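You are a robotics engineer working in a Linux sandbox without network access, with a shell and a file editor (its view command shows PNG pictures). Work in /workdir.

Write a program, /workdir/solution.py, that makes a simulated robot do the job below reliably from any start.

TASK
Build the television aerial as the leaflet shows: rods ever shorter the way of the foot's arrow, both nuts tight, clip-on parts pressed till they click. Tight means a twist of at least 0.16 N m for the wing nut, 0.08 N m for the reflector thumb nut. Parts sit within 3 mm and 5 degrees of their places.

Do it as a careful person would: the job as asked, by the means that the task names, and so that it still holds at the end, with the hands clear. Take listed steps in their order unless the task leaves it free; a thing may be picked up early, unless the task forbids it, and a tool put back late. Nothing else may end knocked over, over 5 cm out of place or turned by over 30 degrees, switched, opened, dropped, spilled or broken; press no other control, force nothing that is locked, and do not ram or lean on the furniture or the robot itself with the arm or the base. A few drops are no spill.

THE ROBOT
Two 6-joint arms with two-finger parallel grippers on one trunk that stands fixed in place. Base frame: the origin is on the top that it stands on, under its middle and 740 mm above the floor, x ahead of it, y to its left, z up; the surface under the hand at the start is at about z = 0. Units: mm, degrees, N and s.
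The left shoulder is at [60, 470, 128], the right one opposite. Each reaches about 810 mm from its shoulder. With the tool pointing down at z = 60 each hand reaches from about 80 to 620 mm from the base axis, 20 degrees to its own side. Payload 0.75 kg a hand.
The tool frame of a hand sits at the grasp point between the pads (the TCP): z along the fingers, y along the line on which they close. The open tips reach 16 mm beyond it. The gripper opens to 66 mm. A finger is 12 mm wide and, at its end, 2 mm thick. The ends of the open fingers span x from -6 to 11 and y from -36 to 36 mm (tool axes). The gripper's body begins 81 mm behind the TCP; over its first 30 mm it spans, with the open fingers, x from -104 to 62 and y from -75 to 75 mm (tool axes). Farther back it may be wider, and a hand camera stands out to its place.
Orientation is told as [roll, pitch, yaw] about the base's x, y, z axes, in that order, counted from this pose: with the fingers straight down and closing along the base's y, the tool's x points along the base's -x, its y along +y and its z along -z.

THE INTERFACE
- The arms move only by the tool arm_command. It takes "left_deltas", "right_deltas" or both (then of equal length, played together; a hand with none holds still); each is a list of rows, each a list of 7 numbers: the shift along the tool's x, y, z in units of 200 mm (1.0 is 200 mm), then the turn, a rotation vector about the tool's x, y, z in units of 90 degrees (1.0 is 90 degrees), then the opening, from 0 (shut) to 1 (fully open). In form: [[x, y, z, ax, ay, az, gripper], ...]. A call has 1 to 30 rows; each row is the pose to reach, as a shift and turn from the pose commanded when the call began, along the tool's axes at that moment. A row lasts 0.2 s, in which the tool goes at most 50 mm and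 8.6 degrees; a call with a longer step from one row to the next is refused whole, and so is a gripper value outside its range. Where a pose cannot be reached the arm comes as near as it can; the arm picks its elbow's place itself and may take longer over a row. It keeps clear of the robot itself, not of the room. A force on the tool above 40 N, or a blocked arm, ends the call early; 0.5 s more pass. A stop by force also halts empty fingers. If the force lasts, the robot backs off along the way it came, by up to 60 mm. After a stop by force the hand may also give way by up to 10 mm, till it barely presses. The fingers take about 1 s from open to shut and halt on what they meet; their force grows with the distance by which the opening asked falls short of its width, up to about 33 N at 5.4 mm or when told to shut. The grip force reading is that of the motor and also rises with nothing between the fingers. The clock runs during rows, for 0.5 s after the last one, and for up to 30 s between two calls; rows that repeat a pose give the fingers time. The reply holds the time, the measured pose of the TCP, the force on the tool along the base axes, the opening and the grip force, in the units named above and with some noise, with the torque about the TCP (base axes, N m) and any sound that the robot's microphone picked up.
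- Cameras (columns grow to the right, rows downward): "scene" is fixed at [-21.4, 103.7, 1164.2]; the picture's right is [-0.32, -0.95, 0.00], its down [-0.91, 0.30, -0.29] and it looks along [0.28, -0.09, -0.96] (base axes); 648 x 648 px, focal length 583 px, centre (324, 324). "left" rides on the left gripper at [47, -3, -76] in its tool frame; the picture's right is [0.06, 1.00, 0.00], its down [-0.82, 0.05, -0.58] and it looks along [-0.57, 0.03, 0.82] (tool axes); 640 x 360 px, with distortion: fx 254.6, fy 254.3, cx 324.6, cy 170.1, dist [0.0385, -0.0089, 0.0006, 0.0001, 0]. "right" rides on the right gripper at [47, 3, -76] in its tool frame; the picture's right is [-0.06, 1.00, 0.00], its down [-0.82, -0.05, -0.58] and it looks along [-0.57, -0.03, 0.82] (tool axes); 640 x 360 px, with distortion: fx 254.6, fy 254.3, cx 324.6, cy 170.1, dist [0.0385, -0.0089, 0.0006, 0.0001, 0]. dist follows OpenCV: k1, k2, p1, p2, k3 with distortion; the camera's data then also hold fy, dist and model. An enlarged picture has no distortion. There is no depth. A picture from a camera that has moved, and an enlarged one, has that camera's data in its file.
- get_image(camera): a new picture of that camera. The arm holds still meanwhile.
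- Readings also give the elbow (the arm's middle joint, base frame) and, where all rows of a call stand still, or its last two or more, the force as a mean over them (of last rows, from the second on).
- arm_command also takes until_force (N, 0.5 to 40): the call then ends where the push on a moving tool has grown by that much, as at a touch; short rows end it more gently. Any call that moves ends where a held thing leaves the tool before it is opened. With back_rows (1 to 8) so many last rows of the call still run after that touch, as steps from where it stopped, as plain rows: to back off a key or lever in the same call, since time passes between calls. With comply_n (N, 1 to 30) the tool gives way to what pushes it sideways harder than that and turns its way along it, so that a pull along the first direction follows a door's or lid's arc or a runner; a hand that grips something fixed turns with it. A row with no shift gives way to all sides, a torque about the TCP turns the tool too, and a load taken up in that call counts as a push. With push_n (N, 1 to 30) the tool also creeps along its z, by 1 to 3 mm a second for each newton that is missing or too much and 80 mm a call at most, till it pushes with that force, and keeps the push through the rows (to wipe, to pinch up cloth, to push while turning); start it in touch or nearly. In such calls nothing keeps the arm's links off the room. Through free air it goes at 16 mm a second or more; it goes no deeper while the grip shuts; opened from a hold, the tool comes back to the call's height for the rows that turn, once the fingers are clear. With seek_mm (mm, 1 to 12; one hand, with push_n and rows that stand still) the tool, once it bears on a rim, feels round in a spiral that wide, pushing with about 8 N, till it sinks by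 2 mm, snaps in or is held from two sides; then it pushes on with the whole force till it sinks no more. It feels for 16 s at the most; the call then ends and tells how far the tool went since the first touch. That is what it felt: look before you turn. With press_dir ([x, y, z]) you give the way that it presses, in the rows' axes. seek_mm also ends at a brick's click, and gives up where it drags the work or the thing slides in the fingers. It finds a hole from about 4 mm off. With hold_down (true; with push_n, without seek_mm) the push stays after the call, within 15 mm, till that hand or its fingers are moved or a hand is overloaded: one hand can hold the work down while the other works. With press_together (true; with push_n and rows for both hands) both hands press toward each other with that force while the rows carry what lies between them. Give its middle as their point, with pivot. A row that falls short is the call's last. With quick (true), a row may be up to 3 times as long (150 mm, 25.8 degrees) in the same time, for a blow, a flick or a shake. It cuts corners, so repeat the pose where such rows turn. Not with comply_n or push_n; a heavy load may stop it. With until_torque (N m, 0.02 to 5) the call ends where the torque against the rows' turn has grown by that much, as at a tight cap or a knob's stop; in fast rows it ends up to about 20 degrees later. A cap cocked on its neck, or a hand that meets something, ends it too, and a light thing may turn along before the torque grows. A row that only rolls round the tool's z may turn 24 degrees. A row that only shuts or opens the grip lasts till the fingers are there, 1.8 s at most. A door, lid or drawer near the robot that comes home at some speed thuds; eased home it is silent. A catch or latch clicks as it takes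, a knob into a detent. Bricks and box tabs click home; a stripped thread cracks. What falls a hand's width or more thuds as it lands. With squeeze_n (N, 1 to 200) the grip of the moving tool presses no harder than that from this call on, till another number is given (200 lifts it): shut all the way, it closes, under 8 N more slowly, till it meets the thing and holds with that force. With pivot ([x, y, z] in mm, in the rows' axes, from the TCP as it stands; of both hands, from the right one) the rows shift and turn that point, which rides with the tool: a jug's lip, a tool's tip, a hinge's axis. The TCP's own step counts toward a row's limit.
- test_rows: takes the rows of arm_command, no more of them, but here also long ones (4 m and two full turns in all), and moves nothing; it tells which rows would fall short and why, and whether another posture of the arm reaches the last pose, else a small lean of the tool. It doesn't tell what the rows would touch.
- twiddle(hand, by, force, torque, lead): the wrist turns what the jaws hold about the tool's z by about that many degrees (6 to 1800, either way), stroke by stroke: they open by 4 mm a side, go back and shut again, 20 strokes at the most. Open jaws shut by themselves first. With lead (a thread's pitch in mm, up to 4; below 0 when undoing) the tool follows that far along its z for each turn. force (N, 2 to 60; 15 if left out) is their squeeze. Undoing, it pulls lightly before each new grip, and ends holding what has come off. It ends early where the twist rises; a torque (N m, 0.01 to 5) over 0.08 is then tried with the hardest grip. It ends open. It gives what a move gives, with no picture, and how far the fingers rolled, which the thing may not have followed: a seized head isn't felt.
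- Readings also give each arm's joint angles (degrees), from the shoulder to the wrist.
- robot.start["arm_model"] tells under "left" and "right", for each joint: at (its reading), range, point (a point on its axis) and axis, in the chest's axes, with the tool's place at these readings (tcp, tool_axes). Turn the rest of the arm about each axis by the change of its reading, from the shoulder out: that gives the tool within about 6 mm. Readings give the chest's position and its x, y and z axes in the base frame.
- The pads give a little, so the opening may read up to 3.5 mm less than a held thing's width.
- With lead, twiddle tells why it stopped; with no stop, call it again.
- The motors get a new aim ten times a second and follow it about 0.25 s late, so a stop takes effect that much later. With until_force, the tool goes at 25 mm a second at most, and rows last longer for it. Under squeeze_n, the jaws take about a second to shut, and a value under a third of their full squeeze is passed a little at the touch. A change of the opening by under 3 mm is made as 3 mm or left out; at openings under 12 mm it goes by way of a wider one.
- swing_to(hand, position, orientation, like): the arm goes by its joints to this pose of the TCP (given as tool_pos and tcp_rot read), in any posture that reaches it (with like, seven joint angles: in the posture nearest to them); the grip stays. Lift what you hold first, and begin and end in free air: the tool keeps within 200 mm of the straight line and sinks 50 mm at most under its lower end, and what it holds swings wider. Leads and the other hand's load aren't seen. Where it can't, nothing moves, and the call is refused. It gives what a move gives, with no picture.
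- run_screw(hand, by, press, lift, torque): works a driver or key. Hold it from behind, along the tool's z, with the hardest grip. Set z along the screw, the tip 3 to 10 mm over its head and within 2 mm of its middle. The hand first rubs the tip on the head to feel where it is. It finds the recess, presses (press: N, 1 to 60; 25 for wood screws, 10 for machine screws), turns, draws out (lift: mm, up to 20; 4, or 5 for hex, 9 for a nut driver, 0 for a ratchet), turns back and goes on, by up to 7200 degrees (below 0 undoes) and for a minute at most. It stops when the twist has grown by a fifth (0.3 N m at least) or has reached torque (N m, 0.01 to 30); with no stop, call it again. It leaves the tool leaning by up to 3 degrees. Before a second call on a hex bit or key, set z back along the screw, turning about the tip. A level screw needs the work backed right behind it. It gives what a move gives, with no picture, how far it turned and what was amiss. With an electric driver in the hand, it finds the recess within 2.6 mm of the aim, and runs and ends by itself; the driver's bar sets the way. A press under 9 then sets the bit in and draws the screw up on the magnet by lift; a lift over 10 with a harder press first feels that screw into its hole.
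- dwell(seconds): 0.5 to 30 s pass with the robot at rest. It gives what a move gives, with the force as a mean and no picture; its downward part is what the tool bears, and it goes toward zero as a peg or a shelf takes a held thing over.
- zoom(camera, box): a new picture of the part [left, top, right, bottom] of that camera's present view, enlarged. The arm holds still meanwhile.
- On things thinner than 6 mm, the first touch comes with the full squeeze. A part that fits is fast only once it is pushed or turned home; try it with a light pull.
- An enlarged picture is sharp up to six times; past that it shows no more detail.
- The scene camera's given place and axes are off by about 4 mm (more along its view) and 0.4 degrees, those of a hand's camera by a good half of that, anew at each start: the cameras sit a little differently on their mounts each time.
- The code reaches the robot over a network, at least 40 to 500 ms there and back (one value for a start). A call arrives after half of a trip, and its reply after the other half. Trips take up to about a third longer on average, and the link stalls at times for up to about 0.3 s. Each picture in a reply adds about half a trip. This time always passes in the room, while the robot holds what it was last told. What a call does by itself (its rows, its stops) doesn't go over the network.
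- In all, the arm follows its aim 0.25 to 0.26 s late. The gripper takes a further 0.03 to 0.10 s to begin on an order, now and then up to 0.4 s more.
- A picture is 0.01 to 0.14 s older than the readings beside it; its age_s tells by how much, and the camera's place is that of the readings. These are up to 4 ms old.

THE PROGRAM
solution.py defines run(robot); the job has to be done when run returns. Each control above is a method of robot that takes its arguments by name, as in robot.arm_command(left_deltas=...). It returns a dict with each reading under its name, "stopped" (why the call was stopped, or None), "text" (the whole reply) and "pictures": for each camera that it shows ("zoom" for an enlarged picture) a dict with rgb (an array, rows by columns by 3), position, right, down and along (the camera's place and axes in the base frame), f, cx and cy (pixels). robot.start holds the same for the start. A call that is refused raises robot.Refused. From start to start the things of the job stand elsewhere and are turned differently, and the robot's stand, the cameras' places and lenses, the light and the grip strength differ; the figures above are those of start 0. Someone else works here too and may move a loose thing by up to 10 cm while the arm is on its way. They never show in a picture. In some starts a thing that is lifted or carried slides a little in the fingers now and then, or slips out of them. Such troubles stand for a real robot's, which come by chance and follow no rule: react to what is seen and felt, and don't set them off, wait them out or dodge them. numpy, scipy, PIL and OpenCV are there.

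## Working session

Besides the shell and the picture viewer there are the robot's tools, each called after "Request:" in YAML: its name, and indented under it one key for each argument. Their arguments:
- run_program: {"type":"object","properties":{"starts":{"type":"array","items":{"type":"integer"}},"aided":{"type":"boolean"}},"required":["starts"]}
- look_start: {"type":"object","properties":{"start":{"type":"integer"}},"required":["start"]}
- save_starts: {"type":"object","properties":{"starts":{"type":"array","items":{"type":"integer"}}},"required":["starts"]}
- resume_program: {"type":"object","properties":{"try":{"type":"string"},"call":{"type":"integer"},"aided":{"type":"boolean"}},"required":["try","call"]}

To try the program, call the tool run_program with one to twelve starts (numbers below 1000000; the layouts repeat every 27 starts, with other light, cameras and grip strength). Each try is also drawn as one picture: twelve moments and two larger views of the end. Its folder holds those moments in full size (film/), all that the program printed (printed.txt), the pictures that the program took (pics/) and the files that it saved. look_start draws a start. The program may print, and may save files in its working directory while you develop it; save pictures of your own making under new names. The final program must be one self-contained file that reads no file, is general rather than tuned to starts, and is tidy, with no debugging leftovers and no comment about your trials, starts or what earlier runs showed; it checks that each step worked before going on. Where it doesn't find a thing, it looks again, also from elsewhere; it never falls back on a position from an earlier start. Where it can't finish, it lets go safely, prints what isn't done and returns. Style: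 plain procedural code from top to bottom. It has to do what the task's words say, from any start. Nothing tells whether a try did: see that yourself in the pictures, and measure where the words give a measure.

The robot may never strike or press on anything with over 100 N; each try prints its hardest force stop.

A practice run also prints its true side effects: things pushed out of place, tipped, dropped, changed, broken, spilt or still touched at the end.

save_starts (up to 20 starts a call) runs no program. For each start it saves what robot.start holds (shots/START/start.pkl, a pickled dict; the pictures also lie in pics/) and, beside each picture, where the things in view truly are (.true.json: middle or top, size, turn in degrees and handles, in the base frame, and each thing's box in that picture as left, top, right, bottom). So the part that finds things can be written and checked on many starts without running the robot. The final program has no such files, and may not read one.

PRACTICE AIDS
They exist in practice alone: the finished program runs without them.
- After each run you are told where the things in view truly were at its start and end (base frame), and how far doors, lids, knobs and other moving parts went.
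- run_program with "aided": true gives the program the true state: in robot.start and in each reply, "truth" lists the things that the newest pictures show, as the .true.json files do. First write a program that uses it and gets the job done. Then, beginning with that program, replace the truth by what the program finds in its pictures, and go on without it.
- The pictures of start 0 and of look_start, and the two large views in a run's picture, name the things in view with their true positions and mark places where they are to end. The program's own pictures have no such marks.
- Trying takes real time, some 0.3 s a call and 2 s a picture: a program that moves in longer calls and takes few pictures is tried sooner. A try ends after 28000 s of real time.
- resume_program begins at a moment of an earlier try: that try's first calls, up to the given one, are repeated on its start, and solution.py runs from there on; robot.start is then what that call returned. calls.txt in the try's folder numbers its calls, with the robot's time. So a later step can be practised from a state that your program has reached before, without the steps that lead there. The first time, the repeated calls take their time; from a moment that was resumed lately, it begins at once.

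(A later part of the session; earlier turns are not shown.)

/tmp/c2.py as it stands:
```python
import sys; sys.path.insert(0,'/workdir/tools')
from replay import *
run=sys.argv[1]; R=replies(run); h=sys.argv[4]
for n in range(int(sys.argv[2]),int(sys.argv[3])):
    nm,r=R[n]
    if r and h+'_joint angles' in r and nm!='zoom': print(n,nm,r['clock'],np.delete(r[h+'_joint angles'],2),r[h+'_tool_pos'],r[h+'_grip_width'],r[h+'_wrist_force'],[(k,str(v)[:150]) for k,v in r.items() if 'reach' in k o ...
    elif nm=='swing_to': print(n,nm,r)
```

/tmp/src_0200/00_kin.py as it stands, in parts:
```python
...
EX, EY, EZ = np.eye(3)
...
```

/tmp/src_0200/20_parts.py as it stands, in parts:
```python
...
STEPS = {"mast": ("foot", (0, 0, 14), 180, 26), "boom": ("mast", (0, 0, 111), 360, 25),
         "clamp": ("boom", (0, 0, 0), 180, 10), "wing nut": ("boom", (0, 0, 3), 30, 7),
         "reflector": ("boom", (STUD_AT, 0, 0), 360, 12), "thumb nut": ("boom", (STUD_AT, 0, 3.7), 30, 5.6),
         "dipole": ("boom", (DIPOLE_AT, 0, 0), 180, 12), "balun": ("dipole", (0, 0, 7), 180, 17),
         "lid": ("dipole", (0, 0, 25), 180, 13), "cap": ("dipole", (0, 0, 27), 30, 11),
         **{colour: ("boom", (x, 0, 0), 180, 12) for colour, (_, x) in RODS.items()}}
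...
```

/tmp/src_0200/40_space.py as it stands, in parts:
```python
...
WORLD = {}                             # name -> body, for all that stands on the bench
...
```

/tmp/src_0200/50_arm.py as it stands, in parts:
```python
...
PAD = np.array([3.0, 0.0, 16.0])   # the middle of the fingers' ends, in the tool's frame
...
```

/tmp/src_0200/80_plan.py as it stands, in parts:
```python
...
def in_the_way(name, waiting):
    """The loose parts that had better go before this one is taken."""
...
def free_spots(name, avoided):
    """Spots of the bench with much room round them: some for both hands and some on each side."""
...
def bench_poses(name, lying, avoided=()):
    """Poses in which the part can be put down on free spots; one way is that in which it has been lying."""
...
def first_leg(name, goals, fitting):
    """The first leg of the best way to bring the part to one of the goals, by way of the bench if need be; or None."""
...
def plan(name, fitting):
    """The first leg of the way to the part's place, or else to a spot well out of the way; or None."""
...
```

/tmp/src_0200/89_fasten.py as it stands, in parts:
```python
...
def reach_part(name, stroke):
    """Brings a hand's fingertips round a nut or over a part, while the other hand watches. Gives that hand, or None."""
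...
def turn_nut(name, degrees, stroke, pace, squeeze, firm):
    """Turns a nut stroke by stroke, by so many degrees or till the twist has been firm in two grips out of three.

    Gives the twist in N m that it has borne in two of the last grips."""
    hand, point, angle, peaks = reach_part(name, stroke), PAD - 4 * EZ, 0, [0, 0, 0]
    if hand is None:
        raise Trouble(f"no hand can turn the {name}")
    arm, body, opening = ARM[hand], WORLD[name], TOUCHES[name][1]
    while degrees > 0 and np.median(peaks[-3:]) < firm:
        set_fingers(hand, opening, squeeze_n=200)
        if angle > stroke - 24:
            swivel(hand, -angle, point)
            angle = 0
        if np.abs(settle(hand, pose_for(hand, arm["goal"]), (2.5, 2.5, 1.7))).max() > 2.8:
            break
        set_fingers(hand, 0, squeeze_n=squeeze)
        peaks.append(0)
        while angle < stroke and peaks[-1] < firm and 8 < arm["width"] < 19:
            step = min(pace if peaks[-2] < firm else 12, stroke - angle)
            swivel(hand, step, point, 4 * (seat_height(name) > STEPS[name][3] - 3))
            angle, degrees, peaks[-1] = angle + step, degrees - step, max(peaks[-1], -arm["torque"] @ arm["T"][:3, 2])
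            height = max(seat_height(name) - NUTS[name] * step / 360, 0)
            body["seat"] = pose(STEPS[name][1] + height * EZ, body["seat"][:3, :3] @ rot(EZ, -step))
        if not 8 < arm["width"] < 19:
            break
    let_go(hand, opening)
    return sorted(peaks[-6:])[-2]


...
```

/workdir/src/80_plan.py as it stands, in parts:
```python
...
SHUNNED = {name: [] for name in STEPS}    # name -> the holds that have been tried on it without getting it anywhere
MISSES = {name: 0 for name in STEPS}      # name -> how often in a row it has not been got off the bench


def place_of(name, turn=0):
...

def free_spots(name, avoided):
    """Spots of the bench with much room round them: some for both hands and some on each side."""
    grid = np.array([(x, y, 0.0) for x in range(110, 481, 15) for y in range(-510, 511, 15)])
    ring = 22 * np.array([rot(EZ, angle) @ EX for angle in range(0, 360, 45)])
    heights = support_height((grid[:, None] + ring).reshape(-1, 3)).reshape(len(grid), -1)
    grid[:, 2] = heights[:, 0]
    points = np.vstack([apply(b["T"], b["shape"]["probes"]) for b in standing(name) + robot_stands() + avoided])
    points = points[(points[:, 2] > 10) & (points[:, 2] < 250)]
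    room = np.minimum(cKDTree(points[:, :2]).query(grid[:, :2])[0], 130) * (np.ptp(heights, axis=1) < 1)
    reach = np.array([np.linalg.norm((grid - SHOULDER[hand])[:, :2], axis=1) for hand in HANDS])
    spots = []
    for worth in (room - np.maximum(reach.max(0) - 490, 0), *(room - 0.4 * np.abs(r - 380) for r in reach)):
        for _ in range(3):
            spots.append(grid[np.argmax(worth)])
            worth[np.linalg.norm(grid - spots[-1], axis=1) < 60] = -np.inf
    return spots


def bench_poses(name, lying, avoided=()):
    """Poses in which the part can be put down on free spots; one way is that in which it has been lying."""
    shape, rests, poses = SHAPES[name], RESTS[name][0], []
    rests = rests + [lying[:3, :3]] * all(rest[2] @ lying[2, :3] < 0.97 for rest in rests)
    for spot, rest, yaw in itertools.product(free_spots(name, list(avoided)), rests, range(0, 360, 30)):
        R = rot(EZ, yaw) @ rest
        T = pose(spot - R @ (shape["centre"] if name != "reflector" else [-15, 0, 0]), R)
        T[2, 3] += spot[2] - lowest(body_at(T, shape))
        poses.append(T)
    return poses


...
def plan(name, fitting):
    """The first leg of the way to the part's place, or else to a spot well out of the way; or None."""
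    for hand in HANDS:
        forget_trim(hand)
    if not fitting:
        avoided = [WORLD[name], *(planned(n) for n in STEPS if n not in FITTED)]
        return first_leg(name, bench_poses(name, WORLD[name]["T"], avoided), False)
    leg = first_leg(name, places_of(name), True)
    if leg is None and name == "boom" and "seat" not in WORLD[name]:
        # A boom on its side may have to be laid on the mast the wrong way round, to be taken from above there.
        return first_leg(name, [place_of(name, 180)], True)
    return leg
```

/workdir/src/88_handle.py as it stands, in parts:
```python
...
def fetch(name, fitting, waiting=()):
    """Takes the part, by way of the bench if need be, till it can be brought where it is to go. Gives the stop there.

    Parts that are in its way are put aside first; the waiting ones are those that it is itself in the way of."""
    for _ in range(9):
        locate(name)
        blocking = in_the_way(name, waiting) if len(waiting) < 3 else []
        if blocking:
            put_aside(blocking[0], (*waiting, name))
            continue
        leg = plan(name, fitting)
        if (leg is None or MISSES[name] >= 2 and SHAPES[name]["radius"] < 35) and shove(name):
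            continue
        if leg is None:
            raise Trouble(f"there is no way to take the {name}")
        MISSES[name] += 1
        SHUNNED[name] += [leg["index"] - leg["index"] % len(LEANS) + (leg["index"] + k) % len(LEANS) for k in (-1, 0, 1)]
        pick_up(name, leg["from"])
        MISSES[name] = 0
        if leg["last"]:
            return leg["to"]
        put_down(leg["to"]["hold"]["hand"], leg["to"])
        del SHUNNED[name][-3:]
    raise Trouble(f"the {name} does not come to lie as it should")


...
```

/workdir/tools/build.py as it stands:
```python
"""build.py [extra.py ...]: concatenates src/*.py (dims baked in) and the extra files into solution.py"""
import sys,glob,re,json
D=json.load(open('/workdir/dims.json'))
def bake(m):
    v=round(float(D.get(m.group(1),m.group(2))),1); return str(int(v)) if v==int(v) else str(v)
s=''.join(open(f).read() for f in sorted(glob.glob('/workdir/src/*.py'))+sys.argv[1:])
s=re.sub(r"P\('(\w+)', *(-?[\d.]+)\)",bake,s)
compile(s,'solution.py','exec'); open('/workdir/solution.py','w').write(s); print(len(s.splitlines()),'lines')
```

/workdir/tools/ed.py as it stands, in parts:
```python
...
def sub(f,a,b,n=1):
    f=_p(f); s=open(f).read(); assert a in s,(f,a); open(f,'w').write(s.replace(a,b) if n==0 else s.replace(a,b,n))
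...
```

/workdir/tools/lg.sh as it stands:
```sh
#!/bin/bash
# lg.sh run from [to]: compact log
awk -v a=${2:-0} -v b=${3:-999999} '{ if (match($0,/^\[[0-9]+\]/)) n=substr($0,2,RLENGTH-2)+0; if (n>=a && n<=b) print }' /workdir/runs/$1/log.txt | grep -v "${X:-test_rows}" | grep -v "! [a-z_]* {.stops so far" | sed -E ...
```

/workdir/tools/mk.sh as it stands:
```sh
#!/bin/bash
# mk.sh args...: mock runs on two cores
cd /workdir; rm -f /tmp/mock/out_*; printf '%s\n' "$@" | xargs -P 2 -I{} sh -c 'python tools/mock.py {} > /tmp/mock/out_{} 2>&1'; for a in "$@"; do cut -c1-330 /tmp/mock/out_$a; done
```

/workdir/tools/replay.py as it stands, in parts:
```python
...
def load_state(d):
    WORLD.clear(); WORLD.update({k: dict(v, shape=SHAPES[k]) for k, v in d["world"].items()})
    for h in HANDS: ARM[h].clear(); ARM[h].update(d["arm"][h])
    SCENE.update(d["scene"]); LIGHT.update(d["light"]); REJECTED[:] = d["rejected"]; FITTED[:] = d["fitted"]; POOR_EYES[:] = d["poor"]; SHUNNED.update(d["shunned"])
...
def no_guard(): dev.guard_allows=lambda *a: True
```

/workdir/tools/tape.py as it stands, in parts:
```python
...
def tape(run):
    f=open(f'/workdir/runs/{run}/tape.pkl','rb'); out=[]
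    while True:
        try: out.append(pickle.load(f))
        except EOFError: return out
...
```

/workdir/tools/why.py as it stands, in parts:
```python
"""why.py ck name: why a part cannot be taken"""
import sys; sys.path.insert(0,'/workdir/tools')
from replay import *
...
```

```bash
cd /workdir && W=260 tools/lg.sh 060_start407 356 590 | grep -E "settle|twist|reach_part|observe"; python /tmp/c2.py 060_start407 369 388 left | head -40
```

```text
[356] observe Q0.77 left d[-1.14 0.13 0.27]/0.2 right d[-0.33 0.13 -0.46]/0.1 foot:0.77x1399 boom:0.74x1502 clamp:0.92x1004 wing nut:0.90x1102 mast:0.80x803 moved [-0.61 -0.82 0.02]/1.4
[356] observe Q0.77 left d[-0.11 -0.05 -0.01]/0.0 right d[-0.05 0.02 -0.05]/0.0 foot:0.77x1397 boom:0.74x1502 clamp:0.92x1004 wing nut:0.90x1102 mast:0.79x803 moved [-0.11 -0.05 0. ]/0.3
[356] > reach_part wing nut 180
[365] observe Q0.77 left d[ 0.27 -0.35 -0.23]/0.4 right d[-0.2 -0.05 0.09]/0.2 foot:0.76x1368 boom:0.72x1246 clamp:0.89x1056 wing nut:0.88x1004 mast:0.83x901 
[369] settle 4 calls, miss [-1.06 -0.45 1.25] 0.1 bias [ 0.02 0.14 -0.07 0.06 0.05 0.02] F [ 5. -7.3 1.8]
[369] < reach_part left
[378] settle 1 calls, miss [ 0.28 -0.89 0.65] 0.1 bias [ 0.03 0.14 -0.05 0.06 0.02 0.02] F [ 4.2 -6.9 2.9]
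[387] twist 0.06 0.07 0.02 0.05 0.04 0.01 0.06 0.04 pad [372.9 37.8 135.7]
[393] observe Q0.77 left d[ 0.54 0.29 -2.45]/0.3 right d[ 0.29 0.05 -0.32]/0.1 foot:0.80x1396 boom:0.73x1346 clamp:0.91x1018 wing nut:0.89x1102 mast:0.83x838 moved [ 0.06 -0.41 -0.1 ]/1.5
[393] observe Q0.77 left d[0.03 0.05 0.03]/0.0 right d[0. 0.02 0.03]/0.0 foot:0.79x1397 boom:0.75x1346 clamp:0.91x1018 wing nut:0.89x1102 mast:0.84x838 moved [0.02 0.06 0.03]/0.1
[403] > reach_part wing nut 180
[411] observe Q0.78 left d[ 1.14 -0.22 0.44]/0.2 right d[-1.47 -1.09 -0.52]/0.2 foot:0.75x1383 boom:0.71x1401 clamp:0.89x1018 wing nut:0.89x1102 mast:0.84x880 
[412] settle 1 calls, miss [-0.52 0.79 0.77] 0.2 bias [ 0.05 0.16 -0.04 0.04 0.01 0.03] F [ 3.4 -5.6 1.4]
[412] < reach_part left
[422] settle 2 calls, miss [-0.25 0.24 -0.92] 0.2 bias [ 0.04 0.14 0.01 0.04 -0.05 0.04] F [-0.3 0.2 -1.6]
[431] settle 1 calls, miss [ 0.38 0.05 -0.66] 0.1 bias [ 0.05 0.13 0.01 0.04 -0.04 0.05] F [ 0.8 -0.7 -1.2]
[432] twist 0.04 -0.02 0.02 -0.02 0.01 0.05 0.04 0.04 pad [372.5 38.4 135.1]
[438] observe Q0.75 left d[-0.31 0.14 0.1 ]/0.1 right d[-0.03 -0.07 -0.27]/0.1 foot:0.76x1386 boom:0.68x1428 clamp:0.92x1016 wing nut:0.88x1028 mast:0.88x843 moved [-0.17 -0.65 -0.02]/3.7
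[438] observe Q0.75 left d[-0.01 -0.01 0.01]/0.0 right d[ 0.01 0.01 -0. ]/0.0 foot:0.76x1386 boom:0.67x1428 clamp:0.91x1016 wing nut:0.88x1028 mast:0.88x843 moved [ 0. -0. -0.]/0.2
[449] > reach_part wing nut 180
[457] observe Q0.77 left d[ 0.82 -0.31 0.69]/0.1 right d[-1.77 -1.08 -0.32]/0.3 foot:0.75x1365 boom:0.71x1486 clamp:0.90x1010 wing nut:0.89x1086 mast:0.85x880 
[463] settle 6 calls, miss [ 0.05 0.09 -1.93] 0.2 bias [-0.02 0.05 0.14 0.04 -0.12 0.01] F [-3.9 5.7 -2.2]
[463] < reach_part left
[464] settle 1 calls, miss [-0.7 -0.42 0.16] 0.1 bias [-0.02 0.07 0.12 0.04 -0.12 0.02] F [ 4.3 -5.9 2.3]
[473] settle 1 calls, miss [ 0.5 0.27 -1.07] 0.2 bias [-0.02 0.06 0.11 0.04 -0.1 0.04] F [-2.4 2.4 -1.7]
[490] settle 1 calls, miss [-0.16 0.07 0.35] 0.2 bias [-0.02 0.06 0.11 0.03 -0.11 0.05] F [ 4.7 -6.7 2.2]
[506] twist 0.07 0.04 0.03 0.02 0.01 0.06 0.05 0.04 0.08 0.04 0.03 0.01 0.06 0.05 0.06 0.04 0.04 0.03 0.07 0.04 pad [373. 37.6 143.7] 12.2
[507] settle 1 calls, miss [ 0.13 -0.4 0.92] 0.2 bias [-0.01 0.08 0.1 0.03 -0.1 0.06] F [ 3.3 -5.4 1.8]
[514] observe Q0.78 60/78 left d[-0.42 -0.35 0.05]/0.1 right d[-0.03 -0.15 -0.2 ]/0.0 foot:0.76x1381 boom:0.69x1543 clamp:0.89x916 wing nut:0.89x1136 mast:0.84x826 moved [-0.4 -1.32 -0.03]/21.7
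[514] observe Q0.78 left d[-0.04 -0.14 0.03]/0.0 right d[ 0.01 -0.12 -0.05]/0.0 foot:0.76x1380 boom:0.69x1542 clamp:0.89x918 wing nut:0.89x1136 mast:0.84x826 moved [-0.01 -0.14 -0.03]/0.0
[524] > reach_part wing nut 180
[533] observe Q0.82 left d[0.54 0.31 0.75]/0.3 right d[-0.45 -0.53 -1.43]/0.1 foot:0.82x1179 boom:0.73x1777 clamp:0.93x908 wing nut:0.89x1174 mast:0.80x1140 
[534] settle 1 calls, miss [-0.06 -0.77 0.87] 0.3 bias [ 0.01 0.05 0.07 0.02 -0.04 0.05] F [ 1.2 -1. 0.7]
[534] < reach_part left
[555] settle 5 calls, miss [ 0.2 -0.06 1.06] 0.1 bias [ 0.01 0.01 0.14 0.02 -0.09 0.08] F [-2.4 3.3 -1.8]
[565] settle 2 calls, miss [0.37 0.24 0.73] 0.2 bias [ 0.01 0.03 0.09 0.03 -0.04 0.09] F [ 0.1 1.8 -1.7]
[580] settle 2 calls, miss [ 0.4 0.97 -0.73] 0.2 bias [ 0. 0.07 0.06 0.01 -0.05 0.07] F [-1.6 2.7 -1.4]
[582] twist 0.08 0.01 0.07 0.04 0.06 0.05 0.08 0.03 0.06 0.05 0.04 0.05 0.08 0.04 0.04 0.03 0.12 0.27 0.64 0.71 pad [373.6 37.9 142.9]
[588] observe Q0.44 45/44/34/44 left d[ 0.29 -0.16 0.04]/0.3 right d[1.54 0.37 0.03]/0.3 foot:0.78x1481 boom:0.82x1427 clamp:0.83x970 wing nut:0.52x1132 mast:0.76x808 moved [ 0.8 -0.31 0.09]/13.5
[588] observe Q0.79 left d[-0.01 0.17 -0.11]/0.0 right d[ 0.03 0.12 -0.11]/0.0 foot:0.79x1482 boom:0.81x1431 clamp:0.86x946 wing nut:0.83x1182 mast:0.73x804 moved [ 0.01 0.14 -0.09]/0.0
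369 arm_command 537.7 [55.3 39.5 44.3  0.3 94.2 27.2] [367.4, 23.6, 154.1] 45.9 [5.0, -7.3, 1.8] []
370 arm_command 539.3 [55.4 39.5 43.8  0.4 94.9 27.2] [365.9, 24.1, 157.0] 12.9 [-4.3, 4.1, 0.2] []
371 arm_command 540.6 [ 55.5  39.5  44.1   0.9  94.5 -17.8] [364.4, 22.1, 155.2] 12.9 [0.0, -1.8, -0.1] []
372 arm_command 542.0 [ 55.4  39.3  44.5   1.5  94.6 -62.4] [362.1, 22.6, 155.0] 12.9 [3.5, -6.1, 1.1] []
373 arm_command 543.4 [  55.3   39.4   44.3    1.8   95.5 -107.6] [360.4, 24.4, 155.2] 12.9 [-1.9, 2.3, -0.9] []
374 arm_command 544.8 [  55.4   39.3   44.5    1.1   95.9 -152.6] [360.8, 26.8, 154.8] 12.9 [-0.9, 0.7, 0.2] []
375 arm_command 546.2 [  55.4   39.3   44.5    1.3   95.9 -152.9] [360.3, 26.8, 155.1] 45.9 [-0.4, 0.9, -1.9] []
376 arm_command 548.7 [55.4 39.3 44.7  0.8 94.2 -3.1] [364.5, 23.1, 154.5] 45.9 [2.5, -2.2, -0.5] []
377 arm_command 549.7 [55.4 39.3 44.9  0.4 94.1 26.8] [365.7, 24.4, 153.1] 45.9 [5.1, -6.9, 2.0] []
378 arm_command 551.1 [55.4 39.3 44.7  0.4 94.2 27.1] [366.0, 23.9, 154.7] 45.9 [4.2, -6.9, 2.9] []
379 arm_command 552.6 [55.5 39.2 44.7  0.2 94.2 27.2] [365.7, 23.8, 154.8] 12.9 [0.0, 0.9, 0.9] []
380 arm_command 554.0 [ 55.5  39.2  44.7   0.9  94.1 -17.7] [364.0, 22.7, 154.6] 12.9 [-1.2, 1.7, -0.5] []
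381 arm_command 555.4 [ 55.4  39.4  44.5   1.5  94.7 -62.4] [362.2, 22.9, 154.7] 12.9 [-0.7, 1.9, -1.3] []
382 arm_command 556.8 [  55.3   39.5   44.3    1.6   95.4 -107.4] [360.9, 24.5, 154.4] 12.9 [3.2, -3.8, 0.3] []
383 arm_command 558.2 [  55.3   39.4   44.4    1.3   95.8 -152.7] [361.2, 26.6, 154.3] 12.9 [1.9, -1.8, 0.9] []
384 arm_command 559.6 [  55.3   39.4   44.4    1.3   96.2 -152.7] [360.5, 27.8, 154.6] 45.9 [0.1, 0.2, -0.8] []
385 arm_command 562.1 [55.3 39.4 44.5  0.9 94.3 -3.1] [365.4, 23.5, 154.4] 45.9 [-0.2, 0.3, -1.0] []
386 arm_command 563.1 [55.3 39.4 44.5  0.4 94.3 26.7] [366.6, 24.4, 154.4] 45.9 [2.7, -3.8, 1.0] []
387 arm_command 564.3 [55.3 39.4 45.1  0.4 93.9 27.8] [366.4, 24.4, 151.7] 35.4 [4.5, -5.1, 0.2] []
```

```bash
cd /workdir && python - <<'EOF'
import sys; sys.path.insert(0,'/workdir/tools')
from ed import *
sub('80_plan','''def free_spots(name, avoided):
    """Spots of the bench with much room round them: some for both hands and some on each side."""''','''def free_spots(name, avoided, least):
    """Spots of the bench with much room round them, and at least so much: some for both hands and some on each side."""''')
sub('80_plan','''        for _ in range(3):
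            spots.append(grid[np.argmax(worth)])
            worth[np.linalg.norm(grid - spots[-1], axis=1) < 60] = -np.inf
''','''        worth[room < least] = -np.inf
        for _ in range(3):
            best = np.argmax(worth)
            spots += [grid[best]] * int(np.isfinite(worth[best]))
            worth[np.linalg.norm(grid - grid[best], axis=1) < 60] = -np.inf
''')
sub('80_plan','def bench_poses(name, lying, avoided=()):','def bench_poses(name, lying, avoided=(), least=0):')
sub('80_plan','free_spots(name, list(avoided))','free_spots(name, list(avoided), least)')
sub('80_plan','''        return first_leg(name, bench_poses(name, WORLD[name]["T"], avoided), False)
''','''        legs = (first_leg(name, bench_poses(name, WORLD[name]["T"], avoided, least), False) for least in (80, 50, 25))
        return next(filter(None, legs), None)
''')
sub('80_plan','''MISSES = {name: 0 for name in STEPS}      # name -> how often in a row it has not been got off the bench
''','''MISSES = {name: 0 for name in STEPS}      # name -> how often in a row it has not been got off the bench
CLEARED = {name: [] for name in STEPS}    # name -> the parts that have been put aside for it
''')
sub('88_handle','''        blocking = in_the_way(name, waiting) if len(waiting) < 3 else []
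        if blocking:
''','''        blocking = [other for other in in_the_way(name, waiting) if len(waiting) < 3 and CLEARED[name].count(other) < 2]
        if blocking:
            CLEARED[name].append(blocking[0])
''')
sub('89_fasten','''    hand, point, angle, peaks = reach_part(name, stroke), PAD - 4 * EZ, 0, [0, 0, 0]
''','''    hand, point, angle, peaks, misses = reach_part(name, stroke), PAD - 4 * EZ, 0, [0, 0, 0], 0
''')
sub('89_fasten','''    while degrees > 0 and np.median(peaks[-3:]) < firm:
''','''    while degrees > 0 and np.median(peaks[-3:]) < firm and misses < 2:
''')
sub('89_fasten','''        if not 8 < arm["width"] < 19:
            break
    let_go''','''        misses = 0 if 8 < arm["width"] < 19 else misses + 1
    let_go''')
EOF
sed -n '/^def turn_nut/,/^def best_start/p' src/89_fasten.py; cat > /tmp/t2.py <<'EOF'
import sys; sys.path.insert(0,'/workdir/tools')
from replay import *
no_guard()
run='060_start408'
for t in tape(run):
    if t[0]=='enter' and t[2]=='plan' and t[3][1]==False and t[1]<1330:
        load_state(t[4]); name=t[3][0]; t0=time.time()
        leg=plan(name,False)
        print(t[1],name,WORLD[name]['T'][:3,3].round(),leg['to']['hold']['hand'],leg['to']['T'][:3,3].round(),leg['last'],round(time.time()-t0,1))
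    if t[1]>1400: break
EOF
python /tmp/t2.py; sed -n 1,110p tools/mock.py
```

```text
def turn_nut(name, degrees, stroke, pace, squeeze, firm):
    """Turns a nut stroke by stroke, by so many degrees or till the twist has been firm in two grips out of three.

    Gives the twist in N m that it has borne in two of the last grips."""
    hand, point, angle, peaks, misses = reach_part(name, stroke), PAD - 4 * EZ, 0, [0, 0, 0], 0
    if hand is None:
        raise Trouble(f"no hand can turn the {name}")
    arm, body, opening = ARM[hand], WORLD[name], TOUCHES[name][1]
    while degrees > 0 and np.median(peaks[-3:]) < firm and misses < 2:
        set_fingers(hand, opening, squeeze_n=200)
        if angle > stroke - 24:
            swivel(hand, -angle, point)
            angle = 0
        if np.abs(settle(hand, pose_for(hand, arm["goal"]), (2.5, 2.5, 1.7))).max() > 2.8:
            break
        set_fingers(hand, 0, squeeze_n=squeeze)
        peaks.append(0)
        while angle < stroke and peaks[-1] < firm and 8 < arm["width"] < 19:
            step = min(pace if peaks[-2] < firm else 12, stroke - angle)
            swivel(hand, step, point, 4 * (seat_height(name) > STEPS[name][3] - 3))
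            angle, degrees, peaks[-1] = angle + step, degrees - step, max(peaks[-1], -arm["torque"] @ arm["T"][:3, 2])
            height = max(seat_height(name) - NUTS[name] * step / 360, 0)
            body["seat"] = pose(STEPS[name][1] + height * EZ, body["seat"][:3, :3] @ rot(EZ, -step))
        misses = 0 if 8 < arm["width"] < 19 else misses + 1
    let_go(hand, opening)
    return sorted(peaks[-6:])[-2]


def best_start(name, views, starts, mm, degrees):
985 green [ 386. -293.   21.] right [140. -60.  12.] True 1.6
1025 blue [ 385. -362.   20.] right [ 125. -105.   12.] True 1.4
1064 yellow [ 385. -398.   20.] right [ 200. -150.   20.] True 0.9
1104 white [ 386. -258.   20.] right [ 200. -150.   20.] True 1.1
1283 green [200.   3.  20.] left [110. 150.  12.] True 0.5
1324 green [200.   0.  20.] left [110. 150.  12.] True 0.6
"""mock.py N[:seed] ...: kinematic run of the whole job on a surveyed world (seed: scatter some parts)"""
import sys, os, glob, json, pickle, time
os.environ["OMP_NUM_THREADS"]="1"
DIMS=json.load(open('/workdir/dims.json'))
def P(n,v): return DIMS.get(n,v)
os.makedirs('/tmp/mock',exist_ok=True); os.chdir('/tmp/mock')
for f in sorted(glob.glob('/workdir/src/*.py')): exec(compile(open(f).read(),f,'exec'))
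class Fake:
    Refused=KeyError
    def __init__(s): s.start=pickle.load(open('/workdir/shots/1/start.pkl','rb'))
HITS={}
def play(hand, commands, **o):
    a=ARM[hand]; who=sys._getframe(2).f_code.co_name; DEV['n']+=1+len(commands)//30
    if who in('follow','swivel'):
        qs=sys._getframe(2).f_locals['postures']; path=[a['q']]
        for q in qs: path+=list(joint_line(hand,path[-1],q,12))
        top=[f.name for f in __import__('traceback').extract_stack()]
        for q in path[1::1 if who=='follow' else 3]:
            mine=arm_at(hand,q); things={n:b for n,b in WORLD.items() if n!=a['held']}
            things.update({f'fix{i}':b for i,b in enumerate(fixtures()) if b['shape'] is not ARM_BASE}); things.update({f'other{i}':b for i,b in enumerate(others_arm(hand))})
            close=a['among'] and ('turn_nut' in top or 'lower_into_place' in top or 'put_down' in top or 'pick_up' in top or 'press_home' in top or 'shove' in top)
            if clearance(mine[:5] if close else mine,list(things.values()),0)<-1.5:
                for n,b in things.items():
                    c=clearance(mine[:5] if close else mine,[b],0)
                    if c<-1.7 and not('turn_nut' in top and 'nut' in n) and not('press_home' in top and n==FITTED[-1]) and not('shove' in top and n in STEPS):
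                        k=(hand,a['held'],n,[t for t in top if t in('pick_up','put_down','let_go','station','face','turn_nut','lower_into_place','watch','rest','press_home','shove')][-1:][0]); HITS[k]=min(HITS.get(k,0),round(float(c),1))
        a['q']=a['goal']
    a['sent']=commands[-1]
    a['width']=a['opening'] or (14 if 'turn_nut' in [f.name for f in __import__('traceback').extract_stack()] else a['hold']['width']-1.5)
    update_pose(hand)
    if who=='press' and 'snap' not in RIG['heard']: RIG['heard']+='snap'
    if who=='swivel': a['torque']=-a['T'][:3,2]*(0.5 if seat_height(FITTED[-1])<0.01 and a['opening']==0 else 0)
def observe(views,loose=None,search=0):
    for b in WORLD.values(): b.update(matched=1,seen=0,support=1)
    return 1
def hand_view(camera,aim=None,size=None): DEV['n']+=1; return dict(camera=camera)
def recognise(views,name,look,spots,known,also=()): return dict(score=1,T=also[0],colour=1,shown=1,support=1)
def best_twin(views,body,known): return body['T']
def guard_allows(hand,T,back):
    m=finger_bodies(T,30)+[body_at(T,PALM)]; s=robot_stands(); return clearance(m,s[:1],15)>=15 and clearance(m,s[1:],29)>=29
def regain_command(hand): ARM[hand]['known']=True
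def take_stock():
    for h in HANDS: rest(h)
def best_start(name,views,starts,mm,degrees): WORLD[name]['T']=WORLD[STEPS[name][0]]['T']@WORLD[name]['seat']
def survey():
    for h in HANDS: ARM[h].update(q=REST.copy(),goal=REST.copy(),sent=command_for(h,REST)); update_pose(h)
_o,_r=observe,recognise
exec(compile(open('/workdir/exp/harness.py').read(),'harness','exec'))
observe,recognise=_o,_r
def checkpoint(l): pass
def keep(x): pass
SCENE["T"]=np.eye(4)
def offset(name,turn): return _offset(name,turn)
settle=_settle
def scatter(seed):
    dice=np.random.default_rng(seed); by=WORLD['board']['T'][1,3]
    for name in dice.choice(list(STEPS),4,replace=False):
        rests=[r for r,_ in LOOKS[name][2]]; 
        for _ in range(300):
            R=rot(EZ,dice.uniform(0,360))@(rests[0] if dice.random()<.6 or name=='reflector' else rests[dice.integers(len(rests))])
            at=np.array([dice.uniform(130,490),dice.uniform(-480,480)+by-30,0]) if dice.random()<.5 else middle(WORLD[name])+dice.uniform(-100,100,3)*[1,1,0]
            T=pose(at-R@SHAPES[name]['centre'],R); T[2,3]+=support_height(at[None])[0]-lowest(body_at(T,SHAPES[name]))
            if clearance([body_at(shifted(T,.8*EZ),SHAPES[name])],standing(name)+fixtures(),1)>0 and clearance([body_at(T,SHAPES[name])],standing(name,'board','tray')+fixtures(),3)>2.9 and at[0]<505:
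                WORLD[name]['T']=T; log('scattered',name,middle(WORLD[name]),R[2]); break
exec(open('/workdir/exp/gen.py').read())
def synth(n,seed):
    dice=np.random.default_rng(seed); B=WORLD['board']['T']
    for k in STEPS: WORLD.pop(k,None)
    order=['boom','reflector','dipole',*RODS,'mast','lid','balun','cap','clamp','wing nut','thumb nut']
    stay=[k for k in order[:9] if dice.random()<{'boom':.4,'reflector':.5,'dipole':.85}.get(k,.72)]
    for k in stay:
        c=np.median([T[:3,3] for T in POOL[k]],0); WORLD[k]=body_at(B@min(POOL[k],key=lambda T:np.linalg.norm(T[:3,3]-c)),SHAPES[k])
    for k in order:
        for i in range(3000*(k not in stay)):
            T=rough_pose(k,dice,None,35+i/10)
            if acceptable(k,T) and acceptable(k,T:=settled(k,T)):
                WORLD[k]=body_at(T,SHAPES[k]); log('placed',k,middle(WORLD[k]),T[2,:3]); break
def load_world(n):
    WORLD.clear(); FITTED[:]=['foot']; HITS.clear(); connect(Fake())
    for v in SHUNNED.values(): v.clear()
    cks=sorted(f for f in glob.glob('/workdir/runs/0*/ck_survey.pkl') if int(f.split('start')[1].split('/')[0])%27==n and int(f.split('/')[-2][:3])>=22)
    if cks:
        d=pickle.load(open(cks[-1],'rb')); W={k:v['T'] for k,v in d['world'].items()}; A={h:{k:d['arm'][h][k] for k in('model','mount')} for h in HANDS}
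    else: W,A,_,_=pickle.load(open(f'/workdir/worlds/world{n}.pkl','rb'))
    for k,T in W.items(): WORLD[k]=body_at(T,SHAPES[k])
    for h in HANDS: ARM[h].update(A[h])
    for k in STEPS:
        if k in WORLD and k in ('cap','thumb nut','wing nut','clamp','lid','balun'): WORLD[k]['T']=laid_down(WORLD[k]['T'],SHAPES[k],middle(WORLD[k])+EZ)
if __name__=='__main__':
  for arg in sys.argv[1:]:
    n,*seed=map(int,arg.split(':')); LOG=open(f'log{arg}.txt','w',buffering=1); DEV.clear(); DEV.update(n=0,most=3); t=time.time()
    print('---',arg,flush=True); load_world(n)
    if seed and seed[0]>=100: synth(n,seed[0])
    elif seed and seed[0]: scatter(seed[0])
    elif seed: WORLD['boom']['T']=WORLD['boom']['T']@pose(-7.5*EZ,rot(EX,180))@pose(7.5*EZ)
    try:
        survey(); WORLD['foot']['group']='aerial'; build()
        for h in HANDS: rest(h)
    except KeyboardInterrupt: print('given up after',FITTED[-1])
    text=open(f'log{arg}.txt').read()
    print(f"calls {DEV['n']} cpu {time.time()-t:.0f} picks {text.count('> pick_up')} shoves {[l.split()[3] for l in text.splitlines() if '> shove ' in l]} aside {[l.split()[3] for l in text.splitlines() if '> put_aside' in l]} nowhere {[l.split()[2] for l in text.splitlines() if 'NOWHERE' in l]} explored {text.count('< explored_route [')} hits {HITS}",flush=True)
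```

```bash
cd /workdir && python tools/build.py >/dev/null && python /tmp/lint.py | head -3; tools/mk.sh 3 7 5 25 21 22
```

```text
unused _
unused function run
no docstring: ['take_readings', 'connect']
Still running in the background as job /tmp/bash_jobs.1000/6a2855c06d6c (pid 21751).
```

```bash
cd /workdir; for f in /tmp/mock/out_*; do cut -c1-300 $f; done; ps aux --sort=-%cpu | head -6 | cut -c1-160
```

```text
--- 21
calls 859 cpu 85 picks 24 shoves [] aside [] nowhere [] explored 1 hits {}
--- 22
calls 936 cpu 148 picks 27 shoves [] aside ['yellow', 'lid', 'white', 'white'] nowhere [] explored 0 hits {}
--- 25
calls 914 cpu 110 picks 26 shoves [] aside ['blue', 'yellow'] nowhere [] explored 0 hits {}
--- 3
calls 887 cpu 110 picks 24 shoves [] aside ['green', 'blue', 'yellow', 'white'] nowhere [] explored 1 hits {}
--- 5
--- 7
calls 846 cpu 94 picks 22 shoves [] aside ['blue', 'yellow', 'green', 'white'] nowhere [] explored 0 hits {}
USER       PID %CPU %MEM    VSZ   RSS TTY      STAT START   TIME COMMAND
root         1  0.6  0.4  69520 17132 ?        S<Ll Dec28  11:05 /process_api --firecracker-init --addr 0.0.0.0:2024 --max-ws-buffer-size 32768 --block-local-co
root     16486  0.3  0.0      0     0 ?        I    Dec28   2:11 [kdamond.0]
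root     21465  0.0  0.0      0     0 ?        I    04:44   0:00 [kworker/1:1-mm_percpu_wq]
```

```bash
cd /workdir && grep -E "do_step|put_aside|plan|FAILED|shov" /tmp/mock/log5.txt | tail -30 | cut -c1-200; tail -3 /tmp/mock/log5.txt | cut -c1-200; which py-spy; kill -INT 21766; sleep 2; cat /tmp/mock/out_5 | tail -30
```

```text
[92] > shoving_pose clamp [43.3 25.   0. ] [23]
[92] > shoving_pose clamp [12.5  21.65  0.  ] [23]
[92] > shoving_pose clamp [ 0. 25.  0.] [23]
[92] < shove False
[92] < do_step TROUBLE there is no way to take the clamp
[92] FAILED clamp there is no way to take the clamp
[92] > do_step clamp 2
[96] > plan clamp True
[96] > shove clamp
[96] > shoving_pose clamp [25.  43.3  0. ] [23]
[96] > shoving_pose clamp [ 0. 50.  0.] [23]
[96] > shoving_pose clamp [-25.   43.3   0. ] [23]
[96] > shoving_pose clamp [43.3 25.   0. ] [23]
[96] > shoving_pose clamp [12.5  21.65  0.  ] [23]
[96] > shoving_pose clamp [ 0. 25.  0.] [23]
[96] < shove False
[96] < do_step TROUBLE there is no way to take the clamp
[96] FAILED clamp there is no way to take the clamp
[96] > do_step clamp 3
[100] > plan clamp True
[100] > shove clamp
[100] > shoving_pose clamp [25.  43.3  0. ] [23]
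[100] > shoving_pose clamp [ 0. 50.  0.] [23]
[100] > shoving_pose clamp [-25.   43.3   0. ] [23]
[100] > shoving_pose clamp [43.3 25.   0. ] [23]
[100] > shoving_pose clamp [12.5  21.65  0.  ] [23]
[100] > shoving_pose clamp [ 0. 25.  0.] [23]
[100] < shove False
[100] < do_step TROUBLE there is no way to take the clamp
[100] FAILED clamp there is no way to take the clamp
[100] < shove False
[100] < do_step TROUBLE there is no way to take the clamp
[100] FAILED clamp there is no way to take the clamp
--- 5
[87] clamp: there is no way to take the clamp
[92] clamp: there is no way to take the clamp
[96] clamp: there is no way to take the clamp
[100] clamp: there is no way to take the clamp
given up after boom
calls 100 cpu 494 picks 2 shoves ['clamp', 'clamp', 'clamp', 'clamp'] aside [] nowhere [] explored 0 hits {}which: no py-spy in (/usr/local/sbin:/usr/local/bin:/usr/sbin:/usr/bin:/sbin:/bin)
bash: kill: (21766) - No such process
```

```bash
cd /workdir && for r in 060_start410 050_start59 050_start167; do echo $r; X=zzz W=200 tools/lg.sh $r 100 330 | awk '/do_step clamp/{p=1} /lower_into_place/{if(p)exit} p' | grep -E "plan|test_rows|pick_up|FAILED" | cut -c1-200 | head -24; done; cat src/40_space.py
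```

```text
060_start410
[191] ! test_rows {'right hand would fall short': "row 12 (row 12: the arm would meet the robot's body; shor
[192] ! test_rows {'right hand would fall short': "row 11, 12 (row 11: the arm would meet the robot's body; 
[193] ! test_rows {'right hand would fall short': "row 12 (row 12: the arm would meet the robot's body; shor
[194] ! test_rows {'right hand would fall short': "row 11, 12 (row 11: the arm would meet the robot's body; 
[195] ! test_rows {'right hand would fall short': "row 12 (row 12: the arm would meet the robot's body; shor
[196] ! test_rows {'right hand would fall short': "row 12 (row 12: the arm would meet the robot's body; shor
[197] ! test_rows {'right hand would fall short': "row 11, 12 (row 11: the arm would meet the robot's body; 
[198] ! test_rows {'right hand would fall short': "row 11, 12 (row 11: the arm would meet the robot's body; 
[199] ! test_rows {'right hand would fall short': "row 12 (row 12: the arm would meet the robot's body; shor
[200] ! test_rows {'right hand would fall short': "row 11, 12 (row 11: the arm would meet the robot's body; 
[201] ! test_rows {'right hand would fall short': "row 11, 12 (row 11: the arm would meet the robot's body; 
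[202] ! test_rows {'right hand would fall short': "row 11, 12 (row 11: the arm would meet the robot's body; 
[203] ! test_rows {'right hand would fall short': "row 11, 12 (row 11: the arm would meet the robot's body; 
[204] ! test_rows {'right hand would fall short': "row 11, 12 (row 11: the arm would meet the robot's body; 
[205] ! test_rows {'right hand would fall short': "row 12 (row 12: the arm would meet the robot's body; shor
[207] ! test_rows {'right hand would fall short': "row 12 (row 12: the arm would meet the robot's body; shor
[208] ! test_rows {'right hand would fall short': "row 12 (row 12: the arm would meet the robot's body; shor
[209] ! test_rows {'right hand would fall short': "row 12 (row 12: the arm would meet the robot's body; shor
[210] ! test_rows {'right hand would fall short': "row 11, 12 (row 11: the arm would meet the robot's body; 
[211] ! test_rows {'right hand would fall short': "row 12 (row 12: the arm would meet the robot's body; shor
[212] ! test_rows {'right hand would fall short': "row 11, 12 (row 11: the arm would meet the robot's body; 
[213] ! test_rows {'right hand would fall short': "row 11, 12 (row 11: the arm would meet the robot's body; 
[214] ! test_rows {'right hand would fall short': "row 11, 12 (row 11: the arm would meet the robot's body; 
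[215] ! test_rows {'right hand would fall short': "row 11, 12 (row 11: the arm would meet the robot's body; 
050_start59
[206] ! test_rows {'right hand would fall short': "row 12 (row 12: the arm would meet the robot's body; shor
[207] ! test_rows {'right hand would fall short': "row 11, 12 (row 11: the arm would meet the robot's body; 
[208] ! test_rows {'right hand would fall short': "row 11, 12 (row 11: the arm would meet the robot's body; 
[209] ! test_rows {'right hand would fall short': "row 12 (row 12: the arm would meet the robot's body; shor
[210] ! test_rows {'right hand would fall short': "row 11, 12 (row 11: the arm would meet the robot's body; 
[211] ! test_rows {'right hand would fall short': "row 12 (row 12: the arm would meet the robot's body; shor
[212] ! test_rows {'right hand would fall short': "row 12 (row 12: the arm would meet the robot's body; shor
[213] ! test_rows {'right hand would fall short': "row 11, 12 (row 11: the arm would meet the robot's body; 
[214] ! test_rows {'right hand would fall short': "row 11, 12 (row 11: the arm would meet the robot's body; 
[215] ! test_rows {'right hand would fall short': "row 12 (row 12: the arm would meet the robot's body; shor
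[216] ! test_rows {'right hand would fall short': "row 11, 12 (row 11: the arm would meet the robot's body; 
[217] ! test_rows {'right hand would fall short': "row 11, 12 (row 11: the arm would meet the robot's body; 
[218] ! test_rows {'right hand would fall short': "row 11, 12 (row 11: the arm would meet the robot's body; 
[219] ! test_rows {'right hand would fall short': "row 11, 12 (row 11: the arm would meet the robot's body; 
[220] ! test_rows {'right hand would fall short': "row 11, 12 (row 11: the arm would meet the robot's body; 
[221] ! test_rows {'right hand would fall short': "row 12 (row 12: the arm would meet the robot's body; shor
[222] > plan clamp True
[223] ! test_rows {'right hand would fall short': "row 11, 12 (row 11: the arm would meet the robot's body; 
[224] ! test_rows {'right hand would fall short': "row 11, 12 (row 11: the arm would meet the robot's body; 
[225] ! test_rows {'right hand would fall short': "row 12 (row 12: the arm would meet the robot's body; shor
[226] ! test_rows {'right hand would fall short': "row 11, 12 (row 11: the arm would meet the robot's body; 
[227] ! test_rows {'right hand would fall short': "row 11, 12 (row 11: the arm would meet the robot's body; 
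[228] ! test_rows {'right hand would fall short': "row 12 (row 12: the arm would meet the robot's body; shor
[229] ! test_rows {'right hand would fall short': "row 12 (row 12: the arm would meet the robot's body; shor
050_start167
[171] ! test_rows {'right hand would fall short': "row 12 (row 12: the arm would meet the robot's body; shor
[172] ! test_rows {'right hand would fall short': "row 11, 12 (row 11: the arm would meet the robot's body; 
[173] ! test_rows {'right hand would fall short': "row 12 (row 12: the arm would meet the robot's body; shor
[174] ! test_rows {'right hand would fall short': "row 11, 12 (row 11: the arm would meet the robot's body; 
[175] ! test_rows {'right hand would fall short': "row 12 (row 12: the arm would meet the robot's body; shor
[176] ! test_rows {'right hand would fall short': "row 12 (row 12: the arm would meet the robot's body; shor
[177] ! test_rows {'right hand would fall short': "row 11, 12 (row 11: the arm would meet the robot's body; 
[178] ! test_rows {'right hand would fall short': "row 11, 12 (row 11: the arm would meet the robot's body; 
[179] ! test_rows {'right hand would fall short': "row 11, 12 (row 11: the arm would meet the robot's body; 
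[180] ! test_rows {'right hand would fall short': "row 12 (row 12: the arm would meet the robot's body; shor
[181] ! test_rows {'right hand would fall short': "row 11, 12 (row 11: the arm would meet the robot's body; 
[182] ! test_rows {'right hand would fall short': "row 11, 12 (row 11: the arm would meet the robot's body; 
[183] ! test_rows {'right hand would fall short': "row 11, 12 (row 11: the arm would meet the robot's body; 
[184] ! test_rows {'right hand would fall short': "row 11, 12 (row 11: the arm would meet the robot's body; 
[185] ! test_rows {'right hand would fall short': "row 12 (row 12: the arm would meet the robot's body; shor
[186] > plan clamp True
[187] ! test_rows {'right hand would fall short': "row 11, 12 (row 11: the arm would meet the robot's body; 
[188] ! test_rows {'right hand would fall short': "row 11, 12 (row 11: the arm would meet the robot's body; 
[189] ! test_rows {'right hand would fall short': "row 12 (row 12: the arm would meet the robot's body; shor
[190] ! test_rows {'right hand would fall short': "row 11, 12 (row 11: the arm would meet the robot's body; 
[191] ! test_rows {'right hand would fall short': "row 11, 12 (row 11: the arm would meet the robot's body; 
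[192] ! test_rows {'right hand would fall short': "row 12 (row 12: the arm would meet the robot's body; shor
[193] ! test_rows {'right hand would fall short': "row 12 (row 12: the arm would meet the robot's body; shor
[194] ! test_rows {'right hand would fall short': "row 11, 12 (row 11: the arm would meet the robot's body; 


# ---------------------------------------------------------------- the room, and what would touch what

WORLD = {}                             # name -> body, for all that stands on the bench
ARM = {hand: {} for hand in HANDS}     # what is known of each arm


def finger_pieces(s, sections):
    """One finger, with y = 0 at its pad, from its cross-sections (z, x from, x to, y from, y to)."""
    rings = [[(x0, s * y0, z), (x1, s * y0, z), (x1, s * y1, z), (x0, s * y1, z)] for z, x0, x1, y0, y1 in sections]
    return [loft(a, b, "black") for a, b in zip(rings, rings[1:])]


FINGER_AS_SEEN = [(16, -1.4, 8.7, -0.4, 0.2), (-30, -14.9, 18.2, 2.7, 19.7), (-50, -29, 30, 5.5, 26), (-81, -25, 25, 7, 27)]
FINGER_HULL = [(16.3, -2, 9.3, -0.2, 1.2), (-50, -29.5, 30.5, 3, 27), (-81, -27, 27, 4, 28)]
FINGERS = {s: make_shape(finger_pieces(s, FINGER_HULL)) for s in (1, -1)}
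FINGERS_SEEN = {s: make_shape(finger_pieces(s, FINGER_AS_SEEN)) for s in (1, -1)}
FINGERTIPS = {s: make_shape(finger_pieces(s, FINGER_AS_SEEN[:2])) for s in (1, -1)}
PALM = make_shape([block(46, 152, (-108, -70), "black"), block((20, 57), 26, (-88, -66), "black"),
                   block((-105, -20), 54, (-132, -90), "black"), post(0, -235, -105, 76, "black", sides=8)], 5.0)
TURNING_PALM = make_shape([post(0, -135, -66, 215, "black", sides=12), post(0, -235, -135, 76, "black", sides=8)], 8.0)
UPPER_LINK = make_shape([tube((0, 0, 60), (0, 0, 300), 84, "black", sides=8),
                         tube((-20, 0, 300), (100, 0, 300), 100, "black", sides=8)], 15.0)
LOWER_LINK = make_shape([tube((0, 0, 0), (0, 0, 215), 70, "black", sides=8)], 10.0)
ARM_BASE = make_shape([post(0, 0, 14, 220, "black", sides=8), post(0, 14, 80, 144, "black", sides=8),
                       post(0, 80, 165, 130, "black", sides=8), block((-195, -60), 105, (0, 78), "black")], 5.0)
TRUNK = make_shape([post(0, 0, 55, 115, "black", sides=8), tube((0, 0, 30), (-150, 0, 760), 70, "black", sides=8)], 10.0)
WALLS = make_shape([block((-900, -835), (-700, 500), (0, 900), "white"), block(1800, (440, 500), (0, 900), "white")], 100.0)


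def body_at(T, shape, **more):
    return {"T": T, "shape": shape, **more}


def robot_stands():
    stands = {hand: small_pose(ARM[hand]["model"][9:15]) for hand in HANDS}
    bases = [body_at(T @ pose(SHOULDER[hand] * [1, 1, 0]), ARM_BASE) for hand, T in stands.items()]
    return [body_at(stands["left"], TRUNK)] + bases


def fixtures():
    """What stands in the way besides the things on the bench."""
    return robot_stands() + ([body_at(WORLD["board"]["T"], WALLS)] if "board" in WORLD else [])


def finger_bodies(T, width, shapes=FINGERS):
    return [body_at(T @ pose(EY * s * width / 2), shape) for s, shape in shapes.items()]


def link_bodies(hand, q):
    model = ARM[hand]["model"]
    stand, frames = small_pose(model[9:15]), links(hand, q + joint_errors(model, q))
    return [body_at(stand @ frames[1], UPPER_LINK), body_at(stand @ frames[2], LOWER_LINK)]


def arm_bodies(hand):
    """The arm as it stands now, without what it holds."""
    arm = ARM[hand]
    return finger_bodies(arm["T"], arm["width"]) + [body_at(arm["T"], PALM)] + link_bodies(hand, arm["q"])


def standing(*but):
    """The things on the bench that no hand holds, but for the named ones."""
    held = [arm["held"] for arm in ARM.values()]
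    return [body for name, body in WORLD.items() if name not in but and name not in held]


def middle(body):
    return apply(body["T"], body["shape"]["centre"])


def lowest(body):
    return (body["shape"]["corners"] @ body["T"][2, :3]).min() + body["T"][2, 3]


def clearance(movers, obstacles, enough):
    """The least gap between the two lists of bodies (below zero: overlap), told up to enough."""
    least = enough
    if not obstacles:
        return least
    centres = np.array([middle(b) for b in obstacles])
    radii = np.array([b["shape"]["radius"] for b in obstacles])
    for mover in movers:
        apart = np.linalg.norm(centres - middle(mover), axis=1) - radii - mover["shape"]["radius"]
        for i in np.flatnonzero(apart < enough):
            for a, b in ((mover, obstacles[i]), (obstacles[i], mover)):
                shape, reach = b["shape"], max(least, 0)
                points = apply(inv(b["T"]) @ a["T"], a["shape"]["probes"])
                points = points[np.all((points > shape["low"] - reach) & (points < shape["high"] + reach), 1)]
                if len(points):
                    least = min(least, depth_outside(shape, points).min())
    return least


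def keeps_clear(hand, q, T, width, obstacles, margin, bulk):
    """Whether the fingers at T keep the margin from all things, and the rest of the arm in the posture q the bulk's."""
    fingers, palm, (upper, lower) = finger_bodies(T, width), body_at(T, PALM), link_bodies(hand, q)
    return (min(map(lowest, fingers)) > min(margin, 0.8) and lowest(palm) > bulk
            and clearance(fingers, obstacles, margin) >= margin and clearance([palm], obstacles, bulk) >= bulk
            and clearance([upper, lower], [b for b in obstacles if b["shape"] is not ARM_BASE], bulk) >= bulk
            and (q[4] < 60 or clearance([palm], [lower], 5) >= 5) and (q[2] < 130 or clearance([palm], [upper], 5) >= 5))


def hand_fits(hand, T, width, obstacles, margin, bulk=None):
    """Whether the hand reaches T and keeps clear there."""
    q = joints_for(hand, T)
    return joint_room(q) > 0 and keeps_clear(hand, q, T, width, obstacles, margin, margin + 6 if bulk is None else bulk)
```

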